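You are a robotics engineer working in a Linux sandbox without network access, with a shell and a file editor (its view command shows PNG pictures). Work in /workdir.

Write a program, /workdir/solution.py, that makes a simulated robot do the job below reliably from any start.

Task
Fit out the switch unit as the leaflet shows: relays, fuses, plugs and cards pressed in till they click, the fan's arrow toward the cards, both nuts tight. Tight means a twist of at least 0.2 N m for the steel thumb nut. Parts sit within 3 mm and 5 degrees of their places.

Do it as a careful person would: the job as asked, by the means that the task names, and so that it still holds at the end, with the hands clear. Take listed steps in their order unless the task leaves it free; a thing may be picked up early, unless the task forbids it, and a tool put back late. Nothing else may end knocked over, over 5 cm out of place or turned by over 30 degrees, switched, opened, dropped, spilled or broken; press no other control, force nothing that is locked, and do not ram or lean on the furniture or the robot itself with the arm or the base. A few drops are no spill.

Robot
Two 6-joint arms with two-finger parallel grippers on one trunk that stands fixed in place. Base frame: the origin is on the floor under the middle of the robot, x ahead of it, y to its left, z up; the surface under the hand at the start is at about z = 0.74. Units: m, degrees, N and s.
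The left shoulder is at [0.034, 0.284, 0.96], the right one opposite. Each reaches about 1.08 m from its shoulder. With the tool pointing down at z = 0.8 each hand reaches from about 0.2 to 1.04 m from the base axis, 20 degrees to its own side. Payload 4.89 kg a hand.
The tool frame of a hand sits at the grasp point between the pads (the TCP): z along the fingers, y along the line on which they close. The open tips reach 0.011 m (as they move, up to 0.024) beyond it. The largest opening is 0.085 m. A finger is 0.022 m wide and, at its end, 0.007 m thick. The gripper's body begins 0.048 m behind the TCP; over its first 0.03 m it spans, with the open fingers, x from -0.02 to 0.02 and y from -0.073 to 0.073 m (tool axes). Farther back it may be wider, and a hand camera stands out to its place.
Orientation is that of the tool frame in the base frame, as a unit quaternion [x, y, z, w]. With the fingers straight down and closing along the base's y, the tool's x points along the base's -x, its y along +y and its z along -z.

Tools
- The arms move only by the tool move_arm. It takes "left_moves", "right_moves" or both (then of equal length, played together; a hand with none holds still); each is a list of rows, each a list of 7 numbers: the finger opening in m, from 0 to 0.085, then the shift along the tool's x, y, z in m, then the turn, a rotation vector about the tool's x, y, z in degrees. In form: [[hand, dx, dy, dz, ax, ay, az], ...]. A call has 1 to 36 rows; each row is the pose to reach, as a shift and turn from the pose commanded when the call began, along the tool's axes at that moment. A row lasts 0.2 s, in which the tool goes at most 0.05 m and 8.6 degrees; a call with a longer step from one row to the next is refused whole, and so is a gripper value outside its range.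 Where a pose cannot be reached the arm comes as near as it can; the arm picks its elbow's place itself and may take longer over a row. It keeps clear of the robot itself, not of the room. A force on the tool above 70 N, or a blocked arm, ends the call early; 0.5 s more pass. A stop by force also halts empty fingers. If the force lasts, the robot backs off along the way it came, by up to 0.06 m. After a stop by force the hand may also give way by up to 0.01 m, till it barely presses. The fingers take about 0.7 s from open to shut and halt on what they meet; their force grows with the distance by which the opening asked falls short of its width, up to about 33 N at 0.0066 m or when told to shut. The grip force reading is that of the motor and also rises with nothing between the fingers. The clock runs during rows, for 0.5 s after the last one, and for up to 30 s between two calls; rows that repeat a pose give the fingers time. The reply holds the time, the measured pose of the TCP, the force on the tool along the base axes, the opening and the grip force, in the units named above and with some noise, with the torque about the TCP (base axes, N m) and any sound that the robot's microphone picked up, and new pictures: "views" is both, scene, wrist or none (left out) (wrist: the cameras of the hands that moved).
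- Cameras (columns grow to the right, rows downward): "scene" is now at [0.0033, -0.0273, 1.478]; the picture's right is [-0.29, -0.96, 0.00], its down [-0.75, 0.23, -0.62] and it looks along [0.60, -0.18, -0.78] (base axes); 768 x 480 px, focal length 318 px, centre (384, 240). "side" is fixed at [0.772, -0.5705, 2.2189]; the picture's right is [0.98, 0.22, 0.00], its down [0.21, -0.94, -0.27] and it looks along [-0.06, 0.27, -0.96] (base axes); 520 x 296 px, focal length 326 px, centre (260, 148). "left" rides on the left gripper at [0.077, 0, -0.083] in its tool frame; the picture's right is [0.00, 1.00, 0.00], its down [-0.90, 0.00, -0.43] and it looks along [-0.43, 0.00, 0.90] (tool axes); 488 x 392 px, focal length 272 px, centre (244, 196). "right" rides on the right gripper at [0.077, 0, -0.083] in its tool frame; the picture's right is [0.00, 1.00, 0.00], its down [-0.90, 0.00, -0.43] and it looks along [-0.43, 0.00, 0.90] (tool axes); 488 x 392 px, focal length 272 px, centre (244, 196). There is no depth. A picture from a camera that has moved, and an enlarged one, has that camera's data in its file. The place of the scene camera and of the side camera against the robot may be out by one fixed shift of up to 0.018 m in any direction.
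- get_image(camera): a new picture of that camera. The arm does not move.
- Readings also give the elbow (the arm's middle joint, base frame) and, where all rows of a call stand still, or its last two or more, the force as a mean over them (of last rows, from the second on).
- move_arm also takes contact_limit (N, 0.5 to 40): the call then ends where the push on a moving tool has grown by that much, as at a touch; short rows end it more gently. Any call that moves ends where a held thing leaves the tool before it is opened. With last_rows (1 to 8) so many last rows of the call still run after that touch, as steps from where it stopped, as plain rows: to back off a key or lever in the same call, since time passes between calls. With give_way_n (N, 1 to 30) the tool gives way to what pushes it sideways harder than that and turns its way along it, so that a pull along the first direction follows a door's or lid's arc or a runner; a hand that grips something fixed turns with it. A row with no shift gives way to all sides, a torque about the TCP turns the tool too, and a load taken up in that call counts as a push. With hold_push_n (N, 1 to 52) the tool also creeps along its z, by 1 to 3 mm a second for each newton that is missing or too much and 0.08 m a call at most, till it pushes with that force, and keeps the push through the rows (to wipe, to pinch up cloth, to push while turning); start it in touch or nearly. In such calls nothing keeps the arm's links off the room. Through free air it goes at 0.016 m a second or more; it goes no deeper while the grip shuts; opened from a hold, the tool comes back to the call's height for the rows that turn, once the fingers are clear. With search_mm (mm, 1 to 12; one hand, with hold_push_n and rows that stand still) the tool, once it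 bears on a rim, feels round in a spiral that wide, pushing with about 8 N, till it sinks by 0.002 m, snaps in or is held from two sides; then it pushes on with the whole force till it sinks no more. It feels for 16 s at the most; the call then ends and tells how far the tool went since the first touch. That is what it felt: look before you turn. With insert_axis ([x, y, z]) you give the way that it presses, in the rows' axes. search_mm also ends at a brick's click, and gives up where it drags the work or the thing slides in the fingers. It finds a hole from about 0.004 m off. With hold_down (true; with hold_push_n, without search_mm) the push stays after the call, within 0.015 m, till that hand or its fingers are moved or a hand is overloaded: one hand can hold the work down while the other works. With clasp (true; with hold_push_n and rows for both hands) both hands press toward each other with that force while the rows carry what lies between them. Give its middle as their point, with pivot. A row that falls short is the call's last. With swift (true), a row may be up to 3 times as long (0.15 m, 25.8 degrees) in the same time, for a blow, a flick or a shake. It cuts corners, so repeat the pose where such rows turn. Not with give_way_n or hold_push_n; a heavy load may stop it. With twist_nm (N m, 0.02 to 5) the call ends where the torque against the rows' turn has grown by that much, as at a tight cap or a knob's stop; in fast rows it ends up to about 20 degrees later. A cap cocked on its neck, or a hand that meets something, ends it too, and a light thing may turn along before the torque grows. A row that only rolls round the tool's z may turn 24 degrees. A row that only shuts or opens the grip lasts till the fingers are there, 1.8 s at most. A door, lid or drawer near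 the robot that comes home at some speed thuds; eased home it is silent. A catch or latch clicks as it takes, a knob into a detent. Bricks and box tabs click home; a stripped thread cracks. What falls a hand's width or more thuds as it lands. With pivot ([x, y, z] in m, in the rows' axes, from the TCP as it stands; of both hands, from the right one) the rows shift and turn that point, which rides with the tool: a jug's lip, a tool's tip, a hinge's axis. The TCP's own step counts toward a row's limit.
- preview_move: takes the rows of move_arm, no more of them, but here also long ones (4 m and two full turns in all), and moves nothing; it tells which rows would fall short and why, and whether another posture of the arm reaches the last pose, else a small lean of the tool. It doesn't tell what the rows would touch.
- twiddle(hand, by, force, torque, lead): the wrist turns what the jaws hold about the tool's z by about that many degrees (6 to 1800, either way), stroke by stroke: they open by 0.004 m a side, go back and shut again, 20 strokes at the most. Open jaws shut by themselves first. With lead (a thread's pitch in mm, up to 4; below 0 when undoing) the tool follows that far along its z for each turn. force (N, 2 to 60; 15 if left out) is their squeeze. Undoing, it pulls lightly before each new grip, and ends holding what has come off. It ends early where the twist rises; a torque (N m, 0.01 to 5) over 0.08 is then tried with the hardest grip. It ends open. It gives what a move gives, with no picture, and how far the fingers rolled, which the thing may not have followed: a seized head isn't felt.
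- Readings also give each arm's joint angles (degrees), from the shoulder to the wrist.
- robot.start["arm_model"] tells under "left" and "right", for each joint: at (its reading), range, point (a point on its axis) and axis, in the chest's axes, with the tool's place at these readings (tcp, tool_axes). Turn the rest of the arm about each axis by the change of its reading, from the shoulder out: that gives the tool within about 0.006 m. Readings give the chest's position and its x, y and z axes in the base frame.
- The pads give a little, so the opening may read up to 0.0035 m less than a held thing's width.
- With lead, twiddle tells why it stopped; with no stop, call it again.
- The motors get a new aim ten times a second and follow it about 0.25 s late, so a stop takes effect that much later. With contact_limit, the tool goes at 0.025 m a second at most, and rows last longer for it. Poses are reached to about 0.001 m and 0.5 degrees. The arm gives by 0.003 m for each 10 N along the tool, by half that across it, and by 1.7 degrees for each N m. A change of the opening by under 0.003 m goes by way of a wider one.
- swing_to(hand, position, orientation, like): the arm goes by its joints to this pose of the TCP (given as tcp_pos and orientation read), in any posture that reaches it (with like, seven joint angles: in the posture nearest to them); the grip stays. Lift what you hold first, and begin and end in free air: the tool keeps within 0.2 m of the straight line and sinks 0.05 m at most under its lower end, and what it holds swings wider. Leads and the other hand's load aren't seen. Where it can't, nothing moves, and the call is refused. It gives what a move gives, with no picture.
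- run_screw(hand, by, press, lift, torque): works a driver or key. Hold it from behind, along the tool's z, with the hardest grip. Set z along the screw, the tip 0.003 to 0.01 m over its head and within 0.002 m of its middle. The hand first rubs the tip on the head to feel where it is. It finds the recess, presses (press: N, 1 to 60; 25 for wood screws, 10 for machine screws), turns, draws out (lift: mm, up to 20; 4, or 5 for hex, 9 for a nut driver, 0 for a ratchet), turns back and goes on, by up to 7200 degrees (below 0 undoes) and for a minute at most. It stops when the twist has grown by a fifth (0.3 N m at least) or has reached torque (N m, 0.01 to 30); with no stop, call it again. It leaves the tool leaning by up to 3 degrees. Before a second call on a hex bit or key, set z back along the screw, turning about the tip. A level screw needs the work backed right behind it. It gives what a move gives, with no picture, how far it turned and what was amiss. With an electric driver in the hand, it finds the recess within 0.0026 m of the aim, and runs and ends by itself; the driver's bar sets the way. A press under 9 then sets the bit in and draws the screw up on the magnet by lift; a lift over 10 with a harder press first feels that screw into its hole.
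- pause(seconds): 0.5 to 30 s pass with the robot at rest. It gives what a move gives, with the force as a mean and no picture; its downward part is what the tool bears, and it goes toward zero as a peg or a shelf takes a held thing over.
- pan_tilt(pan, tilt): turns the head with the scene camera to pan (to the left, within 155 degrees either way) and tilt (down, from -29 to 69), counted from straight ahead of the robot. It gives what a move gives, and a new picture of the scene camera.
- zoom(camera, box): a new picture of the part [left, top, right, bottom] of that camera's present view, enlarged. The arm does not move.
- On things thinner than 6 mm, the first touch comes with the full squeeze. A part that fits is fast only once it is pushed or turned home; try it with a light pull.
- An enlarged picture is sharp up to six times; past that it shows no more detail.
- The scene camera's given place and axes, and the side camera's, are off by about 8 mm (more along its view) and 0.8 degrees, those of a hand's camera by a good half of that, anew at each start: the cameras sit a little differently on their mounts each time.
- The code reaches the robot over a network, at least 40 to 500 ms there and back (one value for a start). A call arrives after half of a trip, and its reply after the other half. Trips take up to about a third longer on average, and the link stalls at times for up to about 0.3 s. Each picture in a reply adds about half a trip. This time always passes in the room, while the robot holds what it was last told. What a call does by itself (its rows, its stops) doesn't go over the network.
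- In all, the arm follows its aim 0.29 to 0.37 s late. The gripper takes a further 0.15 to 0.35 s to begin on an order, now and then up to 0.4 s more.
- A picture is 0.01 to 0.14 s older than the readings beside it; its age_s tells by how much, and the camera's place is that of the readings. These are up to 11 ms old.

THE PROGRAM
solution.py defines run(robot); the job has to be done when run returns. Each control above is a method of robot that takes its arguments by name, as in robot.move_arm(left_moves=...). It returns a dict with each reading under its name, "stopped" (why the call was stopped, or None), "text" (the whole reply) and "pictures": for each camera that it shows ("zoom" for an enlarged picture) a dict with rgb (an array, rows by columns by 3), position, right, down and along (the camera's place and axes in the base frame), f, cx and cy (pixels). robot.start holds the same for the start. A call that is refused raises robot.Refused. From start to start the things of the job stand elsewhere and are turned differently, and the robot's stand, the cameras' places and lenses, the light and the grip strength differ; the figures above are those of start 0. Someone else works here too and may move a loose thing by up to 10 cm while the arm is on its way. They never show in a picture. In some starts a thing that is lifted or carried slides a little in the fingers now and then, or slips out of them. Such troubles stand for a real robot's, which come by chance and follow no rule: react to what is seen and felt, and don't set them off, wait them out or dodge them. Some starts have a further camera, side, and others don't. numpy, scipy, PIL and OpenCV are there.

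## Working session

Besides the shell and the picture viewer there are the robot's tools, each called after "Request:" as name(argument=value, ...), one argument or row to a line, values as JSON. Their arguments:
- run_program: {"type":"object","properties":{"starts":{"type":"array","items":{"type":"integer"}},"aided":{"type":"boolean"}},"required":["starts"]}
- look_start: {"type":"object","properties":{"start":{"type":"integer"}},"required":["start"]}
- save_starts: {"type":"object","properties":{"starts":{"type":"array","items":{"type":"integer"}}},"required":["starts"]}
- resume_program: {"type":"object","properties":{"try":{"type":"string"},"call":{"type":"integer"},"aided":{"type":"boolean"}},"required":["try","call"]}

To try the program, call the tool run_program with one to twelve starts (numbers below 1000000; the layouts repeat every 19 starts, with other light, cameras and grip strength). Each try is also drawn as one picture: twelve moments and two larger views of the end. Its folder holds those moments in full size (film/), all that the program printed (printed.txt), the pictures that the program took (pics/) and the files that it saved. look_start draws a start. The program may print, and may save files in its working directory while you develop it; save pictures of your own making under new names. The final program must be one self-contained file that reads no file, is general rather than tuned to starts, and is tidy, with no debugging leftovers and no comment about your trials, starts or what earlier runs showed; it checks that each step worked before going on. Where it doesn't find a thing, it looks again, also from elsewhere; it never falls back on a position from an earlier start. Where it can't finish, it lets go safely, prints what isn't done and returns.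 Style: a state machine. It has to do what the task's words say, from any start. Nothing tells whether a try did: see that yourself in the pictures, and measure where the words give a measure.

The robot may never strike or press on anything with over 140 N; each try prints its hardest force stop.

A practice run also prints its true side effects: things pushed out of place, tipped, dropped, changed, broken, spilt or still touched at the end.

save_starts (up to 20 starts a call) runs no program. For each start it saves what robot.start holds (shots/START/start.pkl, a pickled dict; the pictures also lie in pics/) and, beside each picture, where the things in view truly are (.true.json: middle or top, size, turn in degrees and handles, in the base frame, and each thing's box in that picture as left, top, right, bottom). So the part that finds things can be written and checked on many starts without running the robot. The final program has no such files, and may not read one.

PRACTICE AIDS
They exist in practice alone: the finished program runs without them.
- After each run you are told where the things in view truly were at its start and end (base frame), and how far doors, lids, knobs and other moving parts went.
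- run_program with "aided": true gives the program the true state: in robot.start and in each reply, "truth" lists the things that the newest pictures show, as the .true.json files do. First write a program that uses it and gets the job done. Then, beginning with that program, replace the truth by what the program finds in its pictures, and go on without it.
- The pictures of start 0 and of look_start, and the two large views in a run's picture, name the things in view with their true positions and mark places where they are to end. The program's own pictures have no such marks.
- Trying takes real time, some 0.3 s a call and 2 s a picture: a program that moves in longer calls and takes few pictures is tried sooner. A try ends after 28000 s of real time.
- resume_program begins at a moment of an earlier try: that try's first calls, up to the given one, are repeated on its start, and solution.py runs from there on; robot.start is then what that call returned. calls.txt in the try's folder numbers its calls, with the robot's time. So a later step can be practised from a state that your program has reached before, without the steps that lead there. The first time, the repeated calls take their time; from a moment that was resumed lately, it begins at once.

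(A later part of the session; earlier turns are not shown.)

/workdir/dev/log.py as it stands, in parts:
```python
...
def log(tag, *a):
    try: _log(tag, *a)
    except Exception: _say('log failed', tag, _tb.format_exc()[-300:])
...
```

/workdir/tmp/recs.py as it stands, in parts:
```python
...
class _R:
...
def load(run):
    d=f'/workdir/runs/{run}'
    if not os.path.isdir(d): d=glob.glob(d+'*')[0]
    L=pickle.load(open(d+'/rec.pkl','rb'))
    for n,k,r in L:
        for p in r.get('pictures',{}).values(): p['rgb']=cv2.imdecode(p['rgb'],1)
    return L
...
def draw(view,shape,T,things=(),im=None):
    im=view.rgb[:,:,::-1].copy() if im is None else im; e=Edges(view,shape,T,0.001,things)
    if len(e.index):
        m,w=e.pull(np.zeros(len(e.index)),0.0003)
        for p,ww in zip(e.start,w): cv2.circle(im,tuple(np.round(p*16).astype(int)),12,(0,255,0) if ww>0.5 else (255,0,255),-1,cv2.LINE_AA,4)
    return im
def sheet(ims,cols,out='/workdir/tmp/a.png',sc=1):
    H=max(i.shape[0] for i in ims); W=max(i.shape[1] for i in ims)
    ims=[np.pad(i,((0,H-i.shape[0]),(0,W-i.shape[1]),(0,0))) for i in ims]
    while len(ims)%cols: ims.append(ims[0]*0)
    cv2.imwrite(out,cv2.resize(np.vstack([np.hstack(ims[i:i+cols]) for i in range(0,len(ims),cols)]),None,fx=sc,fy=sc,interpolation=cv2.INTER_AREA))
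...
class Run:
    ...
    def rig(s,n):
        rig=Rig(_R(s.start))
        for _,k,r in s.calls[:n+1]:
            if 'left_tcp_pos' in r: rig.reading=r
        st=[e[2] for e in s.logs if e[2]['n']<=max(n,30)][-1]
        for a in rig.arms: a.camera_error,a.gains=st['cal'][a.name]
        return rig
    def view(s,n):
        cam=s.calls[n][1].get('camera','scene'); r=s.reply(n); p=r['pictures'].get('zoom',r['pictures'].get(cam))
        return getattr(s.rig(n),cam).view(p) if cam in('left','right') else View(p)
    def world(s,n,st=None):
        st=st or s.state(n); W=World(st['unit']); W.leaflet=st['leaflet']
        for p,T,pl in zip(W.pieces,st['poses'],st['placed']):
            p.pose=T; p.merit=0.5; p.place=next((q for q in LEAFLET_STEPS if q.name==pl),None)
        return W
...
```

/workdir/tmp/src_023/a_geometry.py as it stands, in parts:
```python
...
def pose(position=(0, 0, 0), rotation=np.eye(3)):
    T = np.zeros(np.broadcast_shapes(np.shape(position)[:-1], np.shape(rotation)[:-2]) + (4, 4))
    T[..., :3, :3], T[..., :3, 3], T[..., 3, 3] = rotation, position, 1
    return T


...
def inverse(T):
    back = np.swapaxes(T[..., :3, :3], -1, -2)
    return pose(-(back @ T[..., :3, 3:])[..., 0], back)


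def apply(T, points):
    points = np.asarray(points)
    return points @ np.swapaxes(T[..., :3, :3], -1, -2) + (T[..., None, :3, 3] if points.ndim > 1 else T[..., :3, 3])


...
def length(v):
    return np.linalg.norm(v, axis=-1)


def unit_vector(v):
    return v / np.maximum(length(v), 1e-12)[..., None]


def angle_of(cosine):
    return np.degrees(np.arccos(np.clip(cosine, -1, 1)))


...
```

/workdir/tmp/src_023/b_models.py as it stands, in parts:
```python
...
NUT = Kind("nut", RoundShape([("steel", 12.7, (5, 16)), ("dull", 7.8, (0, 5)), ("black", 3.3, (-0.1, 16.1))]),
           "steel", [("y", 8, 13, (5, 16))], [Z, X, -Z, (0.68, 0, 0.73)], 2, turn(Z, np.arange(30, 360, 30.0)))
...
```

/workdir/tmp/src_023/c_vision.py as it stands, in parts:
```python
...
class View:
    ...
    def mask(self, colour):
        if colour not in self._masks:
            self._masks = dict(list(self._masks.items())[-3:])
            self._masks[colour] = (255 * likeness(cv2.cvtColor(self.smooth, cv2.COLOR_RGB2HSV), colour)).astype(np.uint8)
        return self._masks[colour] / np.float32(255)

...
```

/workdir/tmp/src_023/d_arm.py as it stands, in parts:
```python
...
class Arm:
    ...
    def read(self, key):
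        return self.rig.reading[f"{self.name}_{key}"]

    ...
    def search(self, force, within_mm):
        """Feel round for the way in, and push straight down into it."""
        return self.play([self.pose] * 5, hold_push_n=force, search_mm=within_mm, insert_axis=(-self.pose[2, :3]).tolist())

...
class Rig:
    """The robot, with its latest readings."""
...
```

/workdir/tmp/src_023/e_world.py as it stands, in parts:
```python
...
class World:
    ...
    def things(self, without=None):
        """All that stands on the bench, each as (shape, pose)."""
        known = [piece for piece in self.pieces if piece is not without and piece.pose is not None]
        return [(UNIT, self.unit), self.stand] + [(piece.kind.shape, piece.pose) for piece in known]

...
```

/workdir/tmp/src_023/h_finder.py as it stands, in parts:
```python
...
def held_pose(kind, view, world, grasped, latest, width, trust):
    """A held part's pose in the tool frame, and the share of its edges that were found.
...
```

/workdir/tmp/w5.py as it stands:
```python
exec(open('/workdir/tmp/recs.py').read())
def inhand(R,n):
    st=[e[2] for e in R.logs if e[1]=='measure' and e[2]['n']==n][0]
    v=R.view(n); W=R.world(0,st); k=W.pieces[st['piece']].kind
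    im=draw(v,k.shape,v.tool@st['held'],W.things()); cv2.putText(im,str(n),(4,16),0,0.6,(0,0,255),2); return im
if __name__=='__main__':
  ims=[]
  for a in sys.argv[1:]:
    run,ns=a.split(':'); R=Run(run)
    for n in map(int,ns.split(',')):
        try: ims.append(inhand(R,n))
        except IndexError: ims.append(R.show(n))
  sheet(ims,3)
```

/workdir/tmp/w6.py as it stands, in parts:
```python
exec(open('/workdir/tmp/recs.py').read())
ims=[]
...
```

```bash
cd /workdir && export OMP_NUM_THREADS=1 OPENBLAS_NUM_THREADS=1; python3 tmp/w5.py 024_start6:366,368,416,418,464,560; cat src/c_vision.py
```

```text
# ---------------------------------------------------------------- pictures

# Per colour: its hue, the half width of that, and the least saturation.
HUES = {"red": (357, 11, 0.15), "orange": (23, 11, 0.22), "yellow": (49, 12, 0.28), "green": (115, 27, 0.14),
        "board": (150, 19, 0.24), "blue": (215, 17, 0.26), "purple": (268, 24, 0.2)}
TABLE_COLOUR = np.array([0.432, 0.51, 0.485])
STRIDE = 3


def likeness(hsv, colour):
    """How much each pixel (hue in degrees, saturation and value in 0..1) looks like the colour."""
    hue, saturation, value = hsv[..., 0], hsv[..., 1], hsv[..., 2]
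    chroma = value * saturation
    if colour in HUES:
        middle, half, least = HUES[colour]
        return (ramp(np.abs(wrap(hue - middle)), half + 4, half - 3) * ramp(saturation, least, least + 0.12)
                * ramp(chroma, *((0.025, 0.06) if colour == "green" else (0.04, 0.09))))
    if colour == "vivid":
        return ramp(saturation, 0.24, 0.36) * ramp(chroma, 0.05, 0.09)
    if colour == "dark":
        return ramp(value, 0.3, 0.22)
    if colour == "black":
        not_bench = np.maximum(ramp(np.abs(hue - 155), 15, 40), ramp(chroma, 0.05, 0.02))
        return ramp(value, 0.6, 0.42) * ramp(chroma, 0.13, 0.08) * not_bench
    neutral = ramp(saturation * np.cos(np.radians(hue - 161)), 0.115, 0.06) * ramp(saturation, 0.22, 0.13)
    if colour == "white":
        return ramp(value, 0.36, 0.52) * neutral
    beige = ramp(saturation, 0.085, 0.125) * ramp(value, 0.42, 0.55) * ramp(np.abs(hue - 55), 28, 16)
    return ramp(value, 0.14, 0.24) * neutral * (1 - beige)


class View:
    """A picture, and its camera's pose corrected by `error` (true pose in the frame of the stated one)."""

    def __init__(self, picture, error=np.eye(4), gains=1.0):
        self.rgb = np.asarray(picture["rgb"])
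        axes = np.stack([picture["right"], picture["down"], picture["along"]], 1)
        self.stated = pose(picture["position"], Rotation.from_matrix(axes).as_matrix())
        self.pose = self.stated @ error
        self.f, self.centre = picture["f"], np.array([picture["cx"], picture["cy"]]) - 0.5
        self.size, self.enlarged = np.array(self.rgb.shape[1::-1]), self.f > 450
        self.smooth = cv2.GaussianBlur((self.rgb / 255 * gains).astype(np.float32), (0, 0), 0.7)
        self.hidden_by = []
        self._masks, self._layers = {}, {}

    def mask(self, colour):
        if colour not in self._masks:
            self._masks = dict(list(self._masks.items())[-3:])
            self._masks[colour] = (255 * likeness(cv2.cvtColor(self.smooth, cv2.COLOR_RGB2HSV), colour)).astype(np.uint8)
        return self._masks[colour] / np.float32(255)

    def edge_field(self, blur):
        """Per pixel: a vector up to 1 long, at twice the angle of the edges within `blur` pixels of it."""
        root = np.sqrt(self.smooth + 0.01)
        across, down = (cv2.Sobel(root, cv2.CV_32F, *order, scale=1 / 8) for order in ((1, 0), (0, 1)))
        tensor = np.stack([down ** 2 - across ** 2, -2 * across * down, down ** 2 + across ** 2], -1).sum(2)
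        tensor = cv2.GaussianBlur(tensor, (0, 0), blur)
        return tensor[..., :2] / (tensor[..., 2:] + 3e-4 / blur)

    def alignment(self, field, points, tangents):
        """From -1 to 1: how well an edge field runs along the tangents at rows of points, all in the camera's frame."""
        pixels = self.pixels(points)
        x, y = np.moveaxis(tangents[..., :2] * points[..., 2:] - points[..., :2] * tangents[..., 2:], -1, 0)
        cosine, sine = np.moveaxis(sample(field, pixels), -1, 0)
        return (cosine * (x * x - y * y) + sine * 2 * x * y) / (x * x + y * y + 1e-12) * self.inside(pixels)

    def pixels(self, local):
        return self.centre + self.f * local[..., :2] / np.maximum(local[..., 2:], 1e-3)

    def project(self, points):
        return self.pixels(apply(inverse(self.pose), points))

    def rays(self, pixels):
        flat = (np.asarray(pixels) - self.centre) / self.f
        return np.concatenate([flat, np.ones_like(flat[..., :1])], -1) @ self.pose[:3, :3].T

    def on_level(self, pixels, height):
        rays = self.rays(pixels)
        return self.pose[:3, 3] + rays * (height - self.pose[2, 3]) / rays[..., 2:]

    def inside(self, pixels, margin=0):
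        return np.all((pixels >= margin) & (pixels <= self.size - 1 - margin), -1)

    def unhidden(self, points, things=()):
        """Which points have a free line of sight past the things, each (shape, pose)."""
        eye = self.pose[:3, 3]
        return first_hits(eye, points - eye, [*self.hidden_by, *things], 0.3 * MM)[0] > 0.99

    def coarse(self):
        """The middles of the picture's cells of STRIDE x STRIDE pixels."""
        return np.stack(np.meshgrid(*(np.arange(STRIDE // 2, n, STRIDE) for n in self.size)), -1)

    def render(self, things):
        """The depth and the colour that the things give each cell."""
        depths, colours = np.full(self.coarse.shape[:2], 9.0, np.float32), np.full(self.coarse.shape[:2], "none", "U8")
        for shape, T in [*self.hidden_by, *things]:
            key = shape, T.tobytes(), self.pose.tobytes()
            if key not in self._layers:
                depth, colour = first_hits(self.pose[:3, 3], self.rays(self.coarse).reshape(-1, 3), [(shape, T)])
                cells = np.flatnonzero(np.isfinite(depth))
                self._layers[key] = cells, depth[cells], colour[cells]
            cells, depth, colour = self._layers[key]
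            nearer = depth < depths.flat[cells]
            depths.flat[cells[nearer]], colours.flat[cells[nearer]] = depth[nearer], colour[nearer]
        return depths, colours


def first_hits(eye, rays, things, grow=0.0):
    """Per ray from the eye: the multiple of it at which one of the things is met, and the colour there."""
    depths, colours = np.full(len(rays), np.inf), np.full(len(rays), "none", "U8")
    directions = unit_vector(rays)
    for shape, T in things:
        way = apply(T, shape.middle) - eye
        near = np.flatnonzero(way @ way - (directions @ way) ** 2 < (shape.radius + grow) ** 2)
        if len(near):
            depth, box, _ = shape.cast(apply(inverse(T), eye), rays[near] @ T[:3, :3], grow)
            nearer = depth < depths[near]
            depths[near[nearer]], colours[near[nearer]] = depth[nearer], shape.colours[box[nearer]]
    return depths, colours


def sample(image, pixels):
    pixels = pixels.astype(np.float32)
    return cv2.remap(image, pixels[..., 0], pixels[..., 1], cv2.INTER_LINEAR, borderMode=cv2.BORDER_REPLICATE)


class Edges:
    """The edges of a shape that a view should show, and the best matches within `reach` (m) of each."""

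    def __init__(self, view, shape, T, reach, things=()):
        self.view = view
        points, tangents = shape.edges
        world = apply(T, points)
        pixels = view.project(world)
        along = view.project(apply(T, points + tangents * MM)) - pixels
        depth = apply(inverse(view.pose), world)[:, 2]
        keep = view.inside(pixels, 3) & (depth > 0.02) & (np.linalg.norm(along, axis=1) * depth / view.f > 0.25 * MM)
        eye = apply(inverse(T), view.pose[:3, 3])
        keep[keep] = shape.cast(eye, points[keep] - eye, -0.15 * MM)[0] > 0.997
        keep[keep] = view.unhidden(world[keep], things)
        index = np.flatnonzero(keep)
        along = unit_vector(along[index])
        normals = along[:, ::-1] * (1, -1)
        hits = [shape.cast(eye, view.rays(pixels[index] + normals * side) @ T[:3, :3]) for side in (-1.5, 1.5)]
        before, after = (shape.colours[box] for _, box, _ in hits)
        with np.errstate(invalid="ignore"):
            crease = (hits[0][2] != hits[1][2]) | (np.abs(hits[0][0] - hits[1][0]) > 0.004)
        keep = ((before != after) | crease) & ~(np.isin(before, ("none", "dull")) & np.isin(after, ("none", "dull")))
        self.index = index[keep]
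        self.points, self.normals = points[self.index], normals[keep]
        self.pixel_size = depth[self.index] / view.f
        self.start = pixels[self.index]
        self.outline = (before != after)[keep]
        if len(self.index):
            self._match(along[keep], before[keep], after[keep], reach)

    def _match(self, along, before, after, reach):
        span = int(np.clip(reach / np.median(self.pixel_size), 3, 60)) + 3
        offsets = np.arange(-span, span + 1.0)
        line = self.start[:, None] + offsets[:, None] * self.normals[:, None]
        profile = sum(sample(self.view.smooth, line + along[:, None] * k) for k in (-1.5, 0, 1.5)) / 3
        root = np.sqrt(profile + 0.01)
        slope = np.linalg.norm(root[:, 2:] - root[:, :-2], axis=2)
        left, middle, right = slope[:, 1:-3], slope[:, 2:-2], slope[:, 3:-1]
        score = np.where((middle > left) & (middle >= right), middle / (middle + 0.06), 0)
        score *= self.view.inside(line[:, 3:-3], 1)
        hsv = cv2.cvtColor(profile, cv2.COLOR_RGB2HSV)
        for colour in set(before) | set(after):
            if colour in HUES or colour in ("black", "white", "grey"):
                like = likeness(hsv, colour)
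                for mine, other, here, there in ((before, after, like[:, 1:-5], like[:, 5:-1]),
                                                 (after, before, like[:, 5:-1], like[:, 1:-5])):
                    rows = mine == colour
                    score[rows] *= 1 - (0.5 if colour == "grey" else 0.9) * (1 - here[rows])
                    rows &= other != colour
                    score[rows] *= 1 - (0.6 if colour in HUES else 0.3) * there[rows]
        best = np.argsort(-score, axis=1)[:, :4]
        peak = offsets[3:-3] + 0.5 * (left - right) / np.minimum(left - 2 * middle + right, -1e-6)
        self.offsets = np.take_along_axis(peak, best, 1)
        self.scores = np.take_along_axis(score, best, 1) * np.where(self.outline, 1, 0.6)[:, None]

    def moved(self, to_camera):
        """How far (pixels) each edge point lies from where it was sought, along its normal."""
        return ((self.view.pixels(apply(to_camera, self.points)) - self.start) * self.normals).sum(1)

    def pull(self, moved, spread):
        """Per edge point: the way to its match (pixels) and how much that counts (0..1)."""
        miss = self.offsets - moved[:, None]
        width = np.maximum(spread / self.pixel_size, 0.7)[:, None]
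        weight = self.scores * np.exp(-0.5 * (miss / width) ** 2) + 1e-12
        total = weight.sum(1)
        return (weight * miss).sum(1) / total, total / (total + 0.12)

    def support(self):
        """The edge points that lie on edges in the view against those that don't; level edges count most."""
        found = self.pull(np.zeros(len(self.index)), 0.3 * MM)[1] if len(self.index) else np.zeros(0)
        return 0.1 * (found - 0.15).sum() + (found - 0.3) @ np.abs(self.normals[:, 1])


def fit(shape, views, place, slack, reaches, things=()):
    """Fit numbers x, starting from zero and known to within `slack`, so the shape's edges meet the views'.

    place(x) gives the shape's pose and the camera's pose for each view. Returns x and the share of
    the outline that was matched.
    """
    slack = np.asarray(slack, float)
    x, quality = np.zeros(len(slack)), 0.0

    def relative(values):
        T, cameras = place(values)
        return [inverse(camera) @ T for camera in cameras]

    for reach in reaches:
        found = [Edges(view, shape, view.pose @ C, reach, things) for view, C in zip(views, relative(x))]
        used = [i for i, edges in enumerate(found) if len(edges.index)]
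        if not used:
            break
        for spread in reach * np.array([0.6, 0.45, 0.3, 0.2, 0.15]):
            now, varied = relative(x), [relative(x + step) for step in np.diag(slack * 0.01)]
            information, push, matched = np.eye(len(x)), -x / slack, []
            for i in used:
                edges = found[i]
                moved = edges.moved(now[i])
                miss, weight = edges.pull(moved, spread)
                matched.append(weight[edges.outline])
                slopes = np.stack([edges.moved(other[i]) - moved for other in varied], 1) / 0.01
                weight = weight / (0.3 + (max(spread, 0.3 * MM) / edges.pixel_size) ** 2) * min(1, 60 / len(weight))
                information += slopes.T @ (slopes * weight[:, None])
                push += slopes.T @ (weight * miss)
            x = x + np.linalg.solve(information, push) * slack
            matched = np.concatenate(matched)
            quality = matched.sum() / (len(matched) + 10)
    return x, quality


def fit_pose(shape, views, T, slack, reaches, things=(), frame=np.eye(4)):
    """Refine a pose by shifts and turns about the shape's middle, along the axes of `frame`."""
    pivot = pose(apply(T, shape.middle), frame[:3, :3])
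    rest = inverse(pivot) @ T
    slack = np.concatenate([np.multiply(slack[:3], MM), np.radians(slack[3:])])
    x, quality = fit(shape, views, lambda v: (pivot @ nudge(v) @ rest, [view.pose for view in views]), slack, reaches, things)
    return pivot @ nudge(x) @ rest, quality


def plan_grid(frame, x_range, y_range, step):
    """Points on the plane z = 0 of a frame, as rows along its x."""
    x, y = np.meshgrid(np.arange(*x_range, step), np.arange(*y_range, step))
    return apply(frame, np.stack([x, y, 0 * x], -1))


def find_board(view, height):
    """The unit's rough pose, from the green rectangle of its board; None if there is none."""
    grid = plan_grid(shift(z=height), (0.2, 1.3), (-0.9, 0.9), 2 * MM)
    pixels = view.project(grid)
    green = ((sample(view.mask("board"), pixels) > 0.5) & view.inside(pixels)).astype(np.uint8)
    count, labels, stats, _ = cv2.connectedComponentsWithStats(cv2.morphologyEx(green, cv2.MORPH_OPEN, np.ones((3, 3))))
    if count < 2:
        return None
    board = grid[labels == 1 + stats[1:, cv2.CC_STAT_AREA].argmax()]
    (x, y), sides, angle = cv2.minAreaRect(board[:, :2].astype(np.float32))
    if not (0.32 < max(sides) < 0.39 and 0.15 < min(sides) < 0.22):
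        return None
    rough = shift(x, y, height) @ turn(Z, angle + (90 if sides[0] < sides[1] else 0))
    fits = [fit_pose(UNIT, [view], rough @ turn(Z, flip), (10, 10, 1, 0.01, 0.01, 3), (0.015, 0.008)) for flip in (0, 180)]
    return max(fits, key=lambda result: result[1])[0]
```

View /workdir/tmp/a.png

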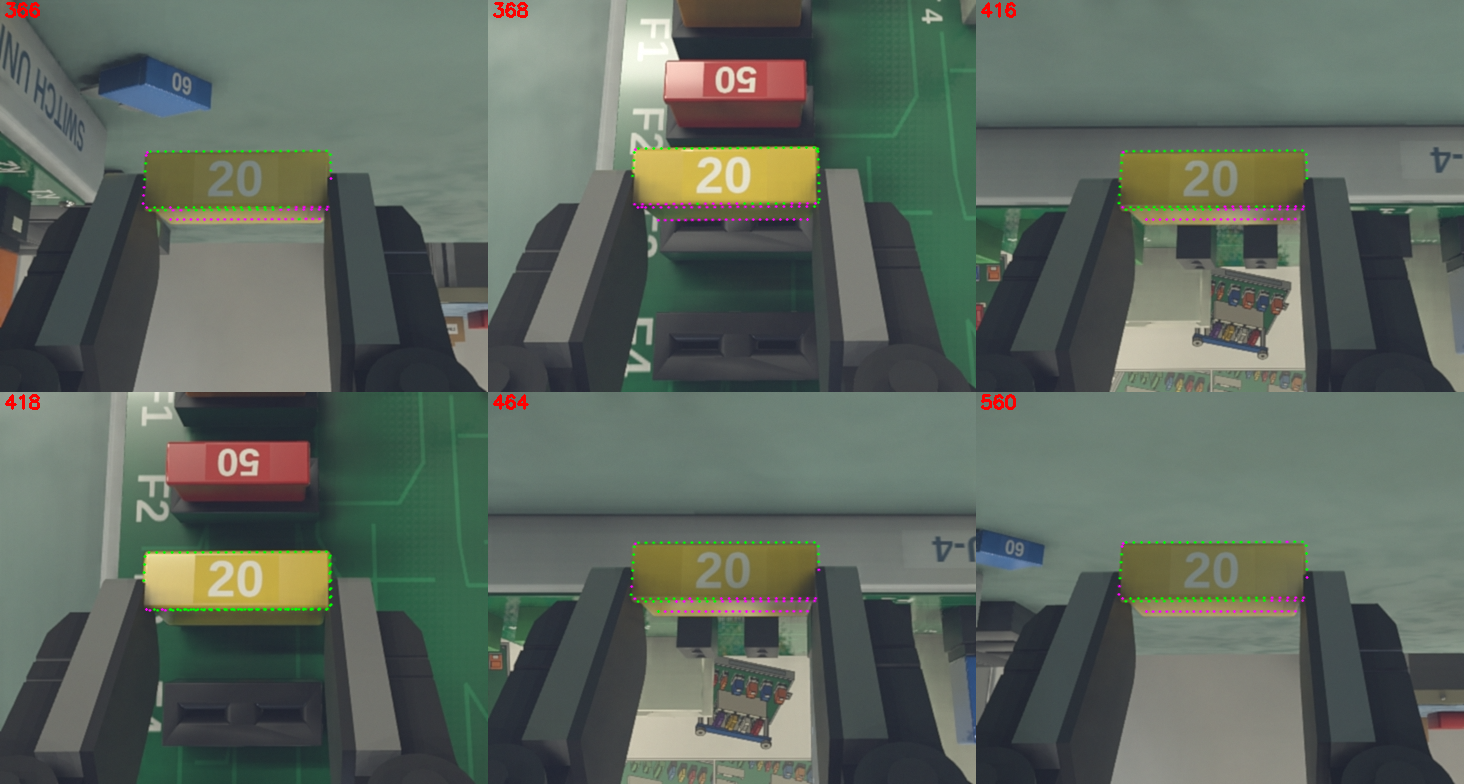

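```bash
cd /workdir && export OMP_NUM_THREADS=1 OPENBLAS_NUM_THREADS=1; cat > tmp/f1.py <<'E'
import re,glob,collections,sys
import numpy as np
S=collections.defaultdict(list)
for d in sorted(glob.glob('runs/01[5-8]_*')+glob.glob('runs/024_*')):
    kind=None;w=None
    L=open(d+'/log.txt').read().split('\n')
    for i,l in enumerate(L):
        m=re.search(r'plan (.*?) [\d.]+ (left|right) lean (\d+) w (\d+)',l)
        if m: kind=m.group(1); w=m.group(4); ln=m.group(3)
        if ' measure ' in l and i+1<len(L) and 'lined up' in L[i+1]:
            m=re.search(r'tilt (\d+)/(\d+)',l)
            if m: S[kind.split()[-1],w].append((abs(int(m.group(1))-int(m.group(2))),d[5:],l[1:l.index(']')]))
for k,v in sorted(S.items()):
    e=np.array([x[0] for x in v]); print(k,len(v),np.bincount(e.clip(0,8)),[x for x in v if x[0]>=4][:14])
E
python3 tmp/f1.py; grep -c "won't go in" runs/01[6-8]_*/log.txt | grep -v ":0"
```

```text
('bar', '18') 20 [16  4] []
('card', '12') 6 [2 4] []
('card', '42') 52 [39 12  1] []
('fan', '25') 18 [14  4] []
('fan', '60') 2 [2] []
('filter', '60') 11 [7 4] []
('filter', '8') 17 [14  3] []
('fuse', '29') 128 [30 53 19  1  2  1  1  6 15] [(11, '016_start14', '243'), (20, '016_start14', '253'), (20, '016_start14', '263'), (9, '016_start15', '229'), (8, '016_start39', '339'), (4, '016_start39', '347'), (8, '018_start58', '253'), (7, '018_start58', '266'), (7, '018_start62', '221'), (7, '018_start62', '234'), (8, '018_start62', '244'), (7, '018_start68', '235'), (4, '018_start70', '250'), (8, '018_start71', '270')]
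('plug', '14') 14 [3 7 4] []
('plug', '23') 27 [ 6  9 12] []
('plug', '30') 31 [ 8 11 10  2] []
('plug', '46') 21 [7 7 6 0 1] [(4, '016_start50', '468')]
('relay', '21') 21 [12  9] []
('relay', '28') 91 [58 31  0  1  1] [(4, '016_start15', '145')]
runs/016_start14/log.txt:1
runs/018_start58/log.txt:1
```

```bash
cd /workdir && export OMP_NUM_THREADS=1 OPENBLAS_NUM_THREADS=1; python3 - <<'E'
exec(open('tmp/recs.py').read())
R=Run('024_start6')
for n in (366,368,416,418):
    v=R.view(n); hsv=cv2.cvtColor(v.smooth,cv2.COLOR_RGB2HSV); m=v.mask('yellow')
    print(n)
    for y in range(200,232,3): print('  ',y,np.round(hsv[y,230],2),round(float(m[y,230]),2),np.round(hsv[y,290],2),round(float(m[y,290]),2))
E
ls tmp/*.py | tr '\n' ' '
```

```text
366
   200 [58.35  0.38  0.39] 0.77 [58.5   0.37  0.39] 0.67
   203 [56.81  0.41  0.38] 1.0 [56.99  0.4   0.38] 0.98
   206 [52.71  0.49  0.42] 1.0 [52.71  0.44  0.39] 1.0
   209 [49.02  0.4   0.5 ] 1.0 [48.96  0.32  0.46] 0.29
   212 [48.72  0.38  0.55] 0.8 [48.38  0.31  0.49] 0.24
   215 [48.15  0.39  0.59] 0.92 [49.04  0.34  0.53] 0.51
   218 [47.71  0.4   0.6 ] 1.0 [48.87  0.37  0.57] 0.75
   221 [48.39  0.39  0.62] 0.88 [49.05  0.35  0.6 ] 0.61
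   224 [76.27  0.16  0.49] 0.0 [96.66  0.11  0.49] 0.0
   227 [1.5746e+02 1.3000e-01 4.4000e-01] 0.0 [1.5565e+02 1.2000e-01 4.6000e-01] 0.0
   230 [1.5967e+02 1.3000e-01 4.4000e-01] 0.0 [1.5803e+02 1.2000e-01 4.5000e-01] 0.0
368
   200 [50.05  0.61  0.67] 1.0 [49.84  0.6   0.64] 1.0
   203 [51.66  0.57  0.54] 1.0 [51.01  0.51  0.45] 1.0
   206 [66.7   0.4   0.33] 0.0 [67.27  0.32  0.32] 0.0
   209 [75.59  0.35  0.33] 0.0 [73.07  0.31  0.32] 0.0
   212 [72.27  0.36  0.33] 0.0 [75.01  0.34  0.31] 0.0
   215 [69.89  0.37  0.34] 0.0 [72.42  0.34  0.31] 0.0
   218 [71.55  0.29  0.31] 0.0 [77.53  0.24  0.28] 0.0
   221 [2.1276e+02 1.9000e-01 1.7000e-01] 0.0 [2.163e+02 2.600e-01 1.700e-01] 0.0
   224 [2.2443e+02 3.1000e-01 1.9000e-01] 0.0 [2.242e+02 3.300e-01 1.900e-01] 0.0
   227 [2.2501e+02 2.3000e-01 2.2000e-01] 0.0 [2.246e+02 2.400e-01 2.100e-01] 0.0
   230 [2.2808e+02 1.5000e-01 2.5000e-01] 0.0 [2.2278e+02 1.5000e-01 2.5000e-01] 0.0
416
   200 [53.9   0.5   0.42] 1.0 [52.34  0.49  0.38] 1.0
   203 [53.27  0.49  0.39] 1.0 [52.24  0.45  0.35] 1.0
   206 [49.7   0.46  0.41] 1.0 [50.63  0.38  0.35] 0.85
   209 [47.99  0.37  0.49] 0.73 [47.23  0.19  0.41] 0.0
   212 [47.89  0.36  0.53] 0.65 [46.64  0.16  0.43] 0.0
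   215 [49.39  0.39  0.55] 0.96 [47.77  0.19  0.42] 0.0
   218 [49.53  0.42  0.57] 1.0 [48.5   0.24  0.43] 0.0
   221 [49.01  0.42  0.59] 1.0 [49.59  0.3   0.47] 0.13
   224 [50.24  0.31  0.42] 0.26 [53.61  0.19  0.33] 0.0
   227 [2.099e+02 2.200e-01 2.000e-01] 0.0 [2.1244e+02 2.4000e-01 2.1000e-01] 0.0
   230 [216.22   0.25   0.22] 0.0 [216.42   0.25   0.22] 0.0
418
   200 [58.05  0.08  0.74] 0.0 [48.67  0.55  0.67] 1.0
   203 [52.79  0.17  0.74] 0.0 [48.32  0.55  0.67] 1.0
   206 [49.51  0.58  0.67] 1.0 [47.66  0.55  0.66] 1.0
   209 [49.13  0.6   0.67] 1.0 [48.55  0.55  0.66] 1.0
   212 [48.71  0.53  0.67] 1.0 [48.79  0.57  0.63] 1.0
   215 [49.15  0.55  0.52] 1.0 [49.93  0.55  0.5 ] 1.0
   218 [50.77  0.44  0.33] 1.0 [52.85  0.37  0.3 ] 0.73
   221 [56.02  0.38  0.31] 0.86 [55.57  0.32  0.28] 0.3
   224 [59.93  0.37  0.3 ] 0.53 [59.27  0.34  0.28] 0.44
   227 [60.22  0.37  0.31] 0.53 [61.3   0.36  0.29] 0.37
   230 [60.42  0.37  0.3 ] 0.47 [67.27  0.35  0.3 ] 0.0
tmp/ba.py tmp/col.py tmp/d1.py tmp/f1.py tmp/f2.py tmp/f3.py tmp/f4.py tmp/f5.py tmp/g1.py tmp/h1.py tmp/h2.py tmp/h7.py tmp/h8.py tmp/k1.py tmp/k10.py tmp/k11.py tmp/k12.py tmp/k2.py tmp/k3.py tmp/k4.py tmp/k5.py tmp/k6.py tmp/k7.py tmp/k8.py tmp/k9.py tmp/m1.py tmp/m2.py tmp/m3.py tmp/meas.py tmp/mont.py tmp/n1.py tmp/n2.py tmp/n3.py tmp/n4.py tmp/n5.py tmp/ortho.py tmp/q1.py tmp/q2.py tmp/q3.py tmp/q4.py tmp/q5.py tmp/q6.py tmp/recs.py tmp/s1.py tmp/shapefit.py tmp/t1.py tmp/t2.py tmp/t3.py tmp/t4.py tmp/t5.py tmp/tab.py tmp/u1.py tmp/u2.py tmp/u3.py tmp/u4.py tmp/u5.py tmp/u6.py tmp/u7.py tmp/u8.py tmp/u9.py tmp/util.py tmp/v1.py tmp/v2.py tmp/v3.py tmp/w1.py tmp/w2.py tmp/w3.py tmp/w4.py tmp/w5.py tmp/w6.py tmp/w7.py tmp/w8.py 
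```

```bash
cd /workdir && export OMP_NUM_THREADS=1 OPENBLAS_NUM_THREADS=1; sed -n 1,140p src/a_geometry.py | grep -v '^\s*$' | sed -n 60,140p; cat > tmp/hs0.py <<'E'
# collect in-hand measurements, grouped per hold
exec(open('/workdir/tmp/recs.py').read())
out=[]
for d in sorted(glob.glob('runs/01[568]_*')+glob.glob('runs/024_*')):
    R=Run(d[5:]); L=open(d+'/log.txt').read().split('\n')
    ev=[(int(l[1:l.index(']')]),l) for l in L if l.startswith('[')]
    grips=[n for n,l in ev if ' gripped ' in l]; contacts=[n for n,l in ev if ' lowered ' in l or 'pecked' in l]
    holds=collections.defaultdict(list)
    for e in R.logs:
        if e[1]!='measure': continue
        st=e[2]; n=st['n']; g=max(x for x in grips if x<=n); W=R.world(0,st); kind=W.pieces[st['piece']].kind
        if kind is NUT: continue
        tr=R.calls[n][2].get('truth') or []
        cam=R.calls[n][1]['camera']; rig=R.rig(n); arm=getattr(rig,cam)
        c=apply(arm.pose@st['held'],kind.shape.middle)
        key=kind.name.split()[0]; tr=[t for t in tr if key in t['name'] and kind.name.split()[-1] in t['name']]
        t=min(tr,key=lambda t:length(c-t['centre'])) if tr else None
        holds[g].append(dict(run=d[5:],n=n,st=st,kind=kind.name,truth=t,pic=R.calls[n][2]['pictures']['zoom'],cam=cam,reading={k:v for k,v in rig.reading.items() if k not in('pictures','truth','text')},touched=sum(g<x<n for x in contacts)))
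    out.append((R.calls[0][2],list(holds.values())))
pickle.dump(out,open('tmp/holds.pkl','wb')); print(sum(len(h) for _,H in out for h in H))
E
time python3 tmp/hs0.py; ls -la tmp/holds.pkl
```

```text
    return middle - half, middle + half
def spans(ranges):
    """Lower and upper ends (m) of ranges given in mm; a number r means (-r, r)."""
    return np.array([sorted(r) if np.ndim(r) else (-r, r) for r in ranges], float).T * MM
# ---------------------------------------------------------------- shapes
CORNERS = np.array(list(itertools.product((0, 1), repeat=3)))
SIDES = unit_vector(np.array([v for v in itertools.product(range(-3, 4), repeat=3) if max(np.abs(v)) == 3], float))
class Shape:
    """Coloured boxes, each (colour, x range, y range, z range) in mm; edges and faces are sampled at spacing and grain."""
    def __init__(self, boxes, spacing=1.5, grain=None):
        self.colours = np.array([box[0] for box in boxes] + ["none"])
        self.lo, self.hi = np.array([spans(box[1:]) for box in boxes]).transpose(1, 0, 2)
        self.corners = self.lo[:, None] + CORNERS * (self.hi - self.lo)[:, None]
        self.points = self.corners.reshape(-1, 3)
        self.middle = (self.lo.min(0) + self.hi.max(0)) / 2
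        self.radius = length(self.points - self.middle).max()
        self.spacing, self.grain = spacing * MM, grain * MM if grain else self.radius / 6
    def edges(self):
        """Points along all edges, with their directions."""
        points, tangents = [], []
        for lo, hi, corners in zip(self.lo, self.hi, self.corners):
            for axis, direction in enumerate(np.eye(3)):
                count = min(int((hi - lo)[axis] / self.spacing + 1e-6), 30)
                steps = (np.arange(count) + 0.5) / max(count, 1) * (hi - lo)[axis]
                for corner in corners[CORNERS[:, axis] == 0]:
                    points.append(corner + steps[:, None] * direction)
                    tangents.append(np.tile(direction, (count, 1)))
        return np.vstack(points), np.vstack(tangents)
    def patches(self):
        """Small patches that tile all boxes: rows of middle, outward normal times area, and box."""
1051
-rw-r--r-- 1 agent agent 275748604 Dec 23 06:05 tmp/holds.pkl
real	0m6.450s
user	0m4.539s
sys	0m1.610s
```

```bash
cd /workdir && export OMP_NUM_THREADS=1 OPENBLAS_NUM_THREADS=1; grep -n "def cast" -A24 src/a_geometry.py | head -40; cat > tmp/hs1.py <<'E'
# replay the in-hand measurements of each hold with the present code
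exec(open('/workdir/tmp/recs.py').read())
import time
D=pickle.load(open('/workdir/tmp/holds.pkl','rb'))
def cases(want,only=None):
    for start,H in D:
        s=dict(start); s['pictures']={c:{**p,'rgb':cv2.imdecode(p['rgb'],1)} for c,p in s['pictures'].items()}
        for h in H:
            if not any(w in f"{h[0]['kind']}{h[0]['st']['width']*1000:.0f}" for w in want): continue
            if only and h[0]['run'] not in only: continue
            rig=Rig(_R(s))
            def gen(h=h,rig=rig):
                for m in h:
                    rig.reading=m['reading']; arm=getattr(rig,m['cam']); arm.camera_error,arm.gains=m['st']['cal'][m['cam']]
                    W=Run.world(None,0,m['st']); yield m,arm.view({**m['pic'],'rgb':cv2.imdecode(m['pic']['rgb'],1)}),W,W.pieces[m['st']['piece']].kind
            yield gen()
if __name__=='__main__':
    res=collections.defaultdict(list); t0=time.time()
    for hold in cases(sys.argv[1].split(',')):
        grasped=latest=None
        for m,v,W,kind in hold:
            if m['touched']>int(sys.argv[2]) if len(sys.argv)>2 else m['touched']: break
            if grasped is None: grasped=latest=m['st']['held']
            latest,q=held_pose(kind,v,W,grasped,latest,m['st']['width'],0.35 if m['touched'] else 1.0)
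            T=v.tool@latest; t=m['truth']
            if t is None: continue
            e=length(apply(T,kind.shape.middle)-t['centre'])*1000; a=abs(angle_of(T[2,2])-t['tilt'])
            if kind.name in('filter','fan','bar'): a=min(a%90,90-a%90)
            res[kind.name.split()[-1]+f"{m['st']['width']*1000:.0f}",min(m['touched'],1)].append((a,e,q,m['run'],m['n']))
    for k,v in sorted(res.items()):
        a,e=np.array([x[:2] for x in v]).T
        print(k,len(v),'tilt',np.bincount(np.round(a).astype(int).clip(0,8)),'pos',np.bincount(np.round(e).astype(int).clip(0,8)),'q<.15',sum(x[2]<.15 for x in v))
        print('    ',' '.join(f"{x[3][1:3]}_{x[3][9:]}:{x[4]}({x[0]:.0f},{x[1]:.0f})" for x in v if x[0]>=3.5 or x[1]>=3.5)[:900])
    print(time.time()-t0)
E
python3 tmp/hs1.py fuse 9
```

```text
167:    def cast(self, origin, rays, grow=0.0):
168-        """Per ray: the multiple of it at which a box is met, that box (-1: none) and the face's axis."""
169-        enter, leave = self.crossings(origin, rays, grow)
170-        near = enter.max(0)
171-        near[(near > leave.min(0)) | (near < 0)] = np.inf
172-        box, index = near.argmin(1), np.arange(len(rays))
173-        depth = near[index, box]
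174-        return depth, np.where(np.isfinite(depth), box, -1), enter[:, index, box].argmax(0)
175-
176-
177-class RoundShape(Shape):
178-    """Coloured cylinders about the z axis, each (colour, radius, z range) in mm."""
179-
180-    def __init__(self, cylinders):
181-        super().__init__([(colour, radius, radius, heights) for colour, radius, heights in cylinders])
182-        self.points = self.edges[0][::3]
183-
184-    @functools.cached_property
185-    def edges(self):
186-        ring = turn(Z, np.arange(0, 360, 10.0))
187-        points = [ring[:, :3, 0] * hi[0] + Z * z for lo, hi in zip(self.lo, self.hi) for z in (lo[2], hi[2])]
188-        return np.vstack(points), np.tile(ring[:, :3, 1], (len(points), 1))
189-
190-    @functools.cached_property
191-    def lines(self):
('fuse21', 0) 2 tilt [0 0 0 1 0 0 0 0 1] pos [0 1 0 0 0 0 0 1] q<.15 0
     24_6:220(14,7)
('fuse29', 0) 267 tilt [ 66 129  46   2   1   2   1   9  11] pos [ 58 170  20  12   2   0   0   0   5] q<.15 0
     16_14:241(11,3) 16_15:227(8,3) 16_39:208(2,4) 16_39:337(7,2) 16_49:308(5,2) 18_58:251(8,3) 18_58:299(53,13) 18_58:301(172,29) 18_62:219(7,3) 18_62:300(2,4) 18_68:233(7,2) 18_70:248(4,2) 18_71:268(9,3) 18_74:239(16,3) 24_3:356(7,3) 24_3:397(7,2) 24_4:433(7,3) 24_6:194(8,3) 24_6:286(12,12) 24_6:368(5,2) 24_6:416(8,2) 24_6:418(7,1) 24_6:464(7,2) 24_6:466(6,2) 24_6:513(0,12) 24_6:515(176,11) 24_6:562(7,2)
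('fuse29', 1) 18 tilt [ 0  0  3  0  2  0  1  0 12] pos [0 3 0 0 3 2 1 1 8] q<.15 1
     16_14:253(20,12) 16_14:263(20,12) 18_58:266(6,7) 18_58:311(173,51) 18_58:319(174,51) 18_62:244(4,10) 18_68:248(4,4) 24_6:381(10,5) 24_6:391(9,5) 24_6:431(11,4) 24_6:439(13,6) 24_6:478(9,4) 24_6:488(22,22) 24_6:525(174,38) 24_6:535(179,17)
('fuse33', 0) 18 tilt [ 3 12  3] pos [ 6 12] q<.15 0
     
119.41399645805359
```

```bash
cd /workdir && export OMP_NUM_THREADS=1 OPENBLAS_NUM_THREADS=1; cat > tmp/hs2.py <<'E'
exec(open('/workdir/tmp/hs1.py').read().split("if __name__")[0])
want=[(f"0{a.split('_')[0]}_start{a.split('_')[1].split(':')[0]}",int(a.split(':')[1])) for a in sys.argv[1:]]
ims=[]
def log(tag,*a):
    global FITS
    if tag=='held': FITS=a[3],a[4]
for hold in cases([''],[w[0] for w in want]):
    hold=list((m['run'],m['n']) for m,*_ in []) or hold
    grasped=latest=None; items=[]
    for m,v,W,kind in hold: items.append((m,v,W,kind))
    if not any((m['run'],m['n']) in want for m,*_ in items): continue
    for m,v,W,kind in items:
        if grasped is None: grasped=latest=m['st']['held']
        before=latest
        latest,q=held_pose(kind,v,W,grasped,latest,m['st']['width'],0.35 if m['touched'] else 1.0)
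        if (m['run'],m['n']) in want:
            T=v.tool@latest; t=m['truth']
            im=draw(v,kind.shape,T,W.things())[90:300,110:380].copy(); cv2.putText(im,f"{m['run'][1:3]}_{m['run'][9:]}:{m['n']}",(4,16),0,0.6,(0,0,255),2); ims.append(im)
            eye=unit_vector(apply(inverse(v.tool@grasped),v.pose[:3,3])-kind.shape.middle)
            print(m['run'],m['n'],'true tilt',t['tilt'],'eye',np.round(eye,2),[(int(round(angle_of(F[0][2,2]))),round(float(FITS[1](F)),2)) for F in FITS[0]])
sheet(ims,5,sc=1.15)
E
python3 tmp/hs2.py 16_14:241 16_15:227 16_39:337 18_58:251 18_62:219 18_68:233 18_71:268 18_74:239 24_3:356 24_3:397 24_4:433 24_6:194 18_58:299 24_6:286 24_6:220
```

```text
016_start14 241 true tilt 89 eye [0.22 0.02 0.98] [(89, 0.12), (89, 0.06), (78, 0.25), (78, 0.34), (78, 0.37), (78, 0.27)]
016_start15 227 true tilt 88 eye [0.19 0.   0.98] [(90, 0.29), (90, 0.22), (81, 0.12), (80, 0.36), (80, 0.41), (78, 0.17)]
016_start39 337 true tilt 88 eye [ 0.18 -0.03  0.98] [(87, 0.11), (87, 0.05), (81, 0.22), (81, 0.28), (81, 0.03), (78, 0.13)]
018_start58 251 true tilt 89 eye [ 0.17 -0.    0.98] [(87, 0.08), (87, 0.02), (81, 0.24), (81, 0.3), (79, 0.1), (79, 0.19)]
018_start58 299 true tilt 117 eye [ 0.17 -0.    0.99] [(64, 0.05), (64, -0.01), (67, -0.27), (67, -0.29), (66, -0.23), (66, -0.22)]
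018_start62 219 true tilt 89 eye [ 0.16 -0.01  0.99] [(82, 0.63), (82, 0.5), (82, 0.36), (82, 0.45), (82, 0.48), (82, 0.47)]
018_start68 233 true tilt 88 eye [0.17 0.02 0.99] [(90, 0.39), (90, 0.32), (80, 0.21), (82, 0.35), (82, 0.29), (82, 0.38)]
018_start71 268 true tilt 88 eye [ 0.2  -0.01  0.98] [(90, 0.29), (90, 0.22), (80, 0.35), (79, 0.4), (78, 0.29), (91, 0.19)]
018_start74 239 true tilt 71 eye [ 0.82 -0.04 -0.57] [(87, 0.13), (87, 0.08), (87, -0.19), (85, -0.18), (82, -0.13), (90, -0.25)]
024_start3 356 true tilt 88 eye [ 0.17 -0.01  0.99] [(90, 0.38), (90, 0.29), (81, 0.35), (81, 0.28), (82, 0.13), (81, 0.39)]
024_start3 397 true tilt 88 eye [ 0.17 -0.01  0.99] [(90, 0.28), (90, 0.2), (82, 0.14), (81, 0.29), (83, 0.07), (81, 0.33)]
024_start4 433 true tilt 89 eye [0.18 0.   0.98] [(82, 0.5), (82, 0.36), (82, 0.32), (81, 0.41), (81, 0.45), (82, 0.26)]
024_start6 194 true tilt 89 eye [0.17 0.   0.99] [(90, 0.4), (90, 0.31), (81, 0.39), (81, 0.31), (81, 0.41), (91, 0.3)]
024_start6 220 true tilt 92 eye [-0.79  0.61  0.05] [(106, -0.06), (106, -0.1), (106, -0.33), (106, -0.29), (106, -0.3), (106, -0.23)]
024_start6 286 true tilt 90 eye [0.77 0.06 0.64] [(102, 0.09), (102, 0.03), (99, 0.02), (101, -0.04), (98, 0.06), (95, 0.04)]
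```

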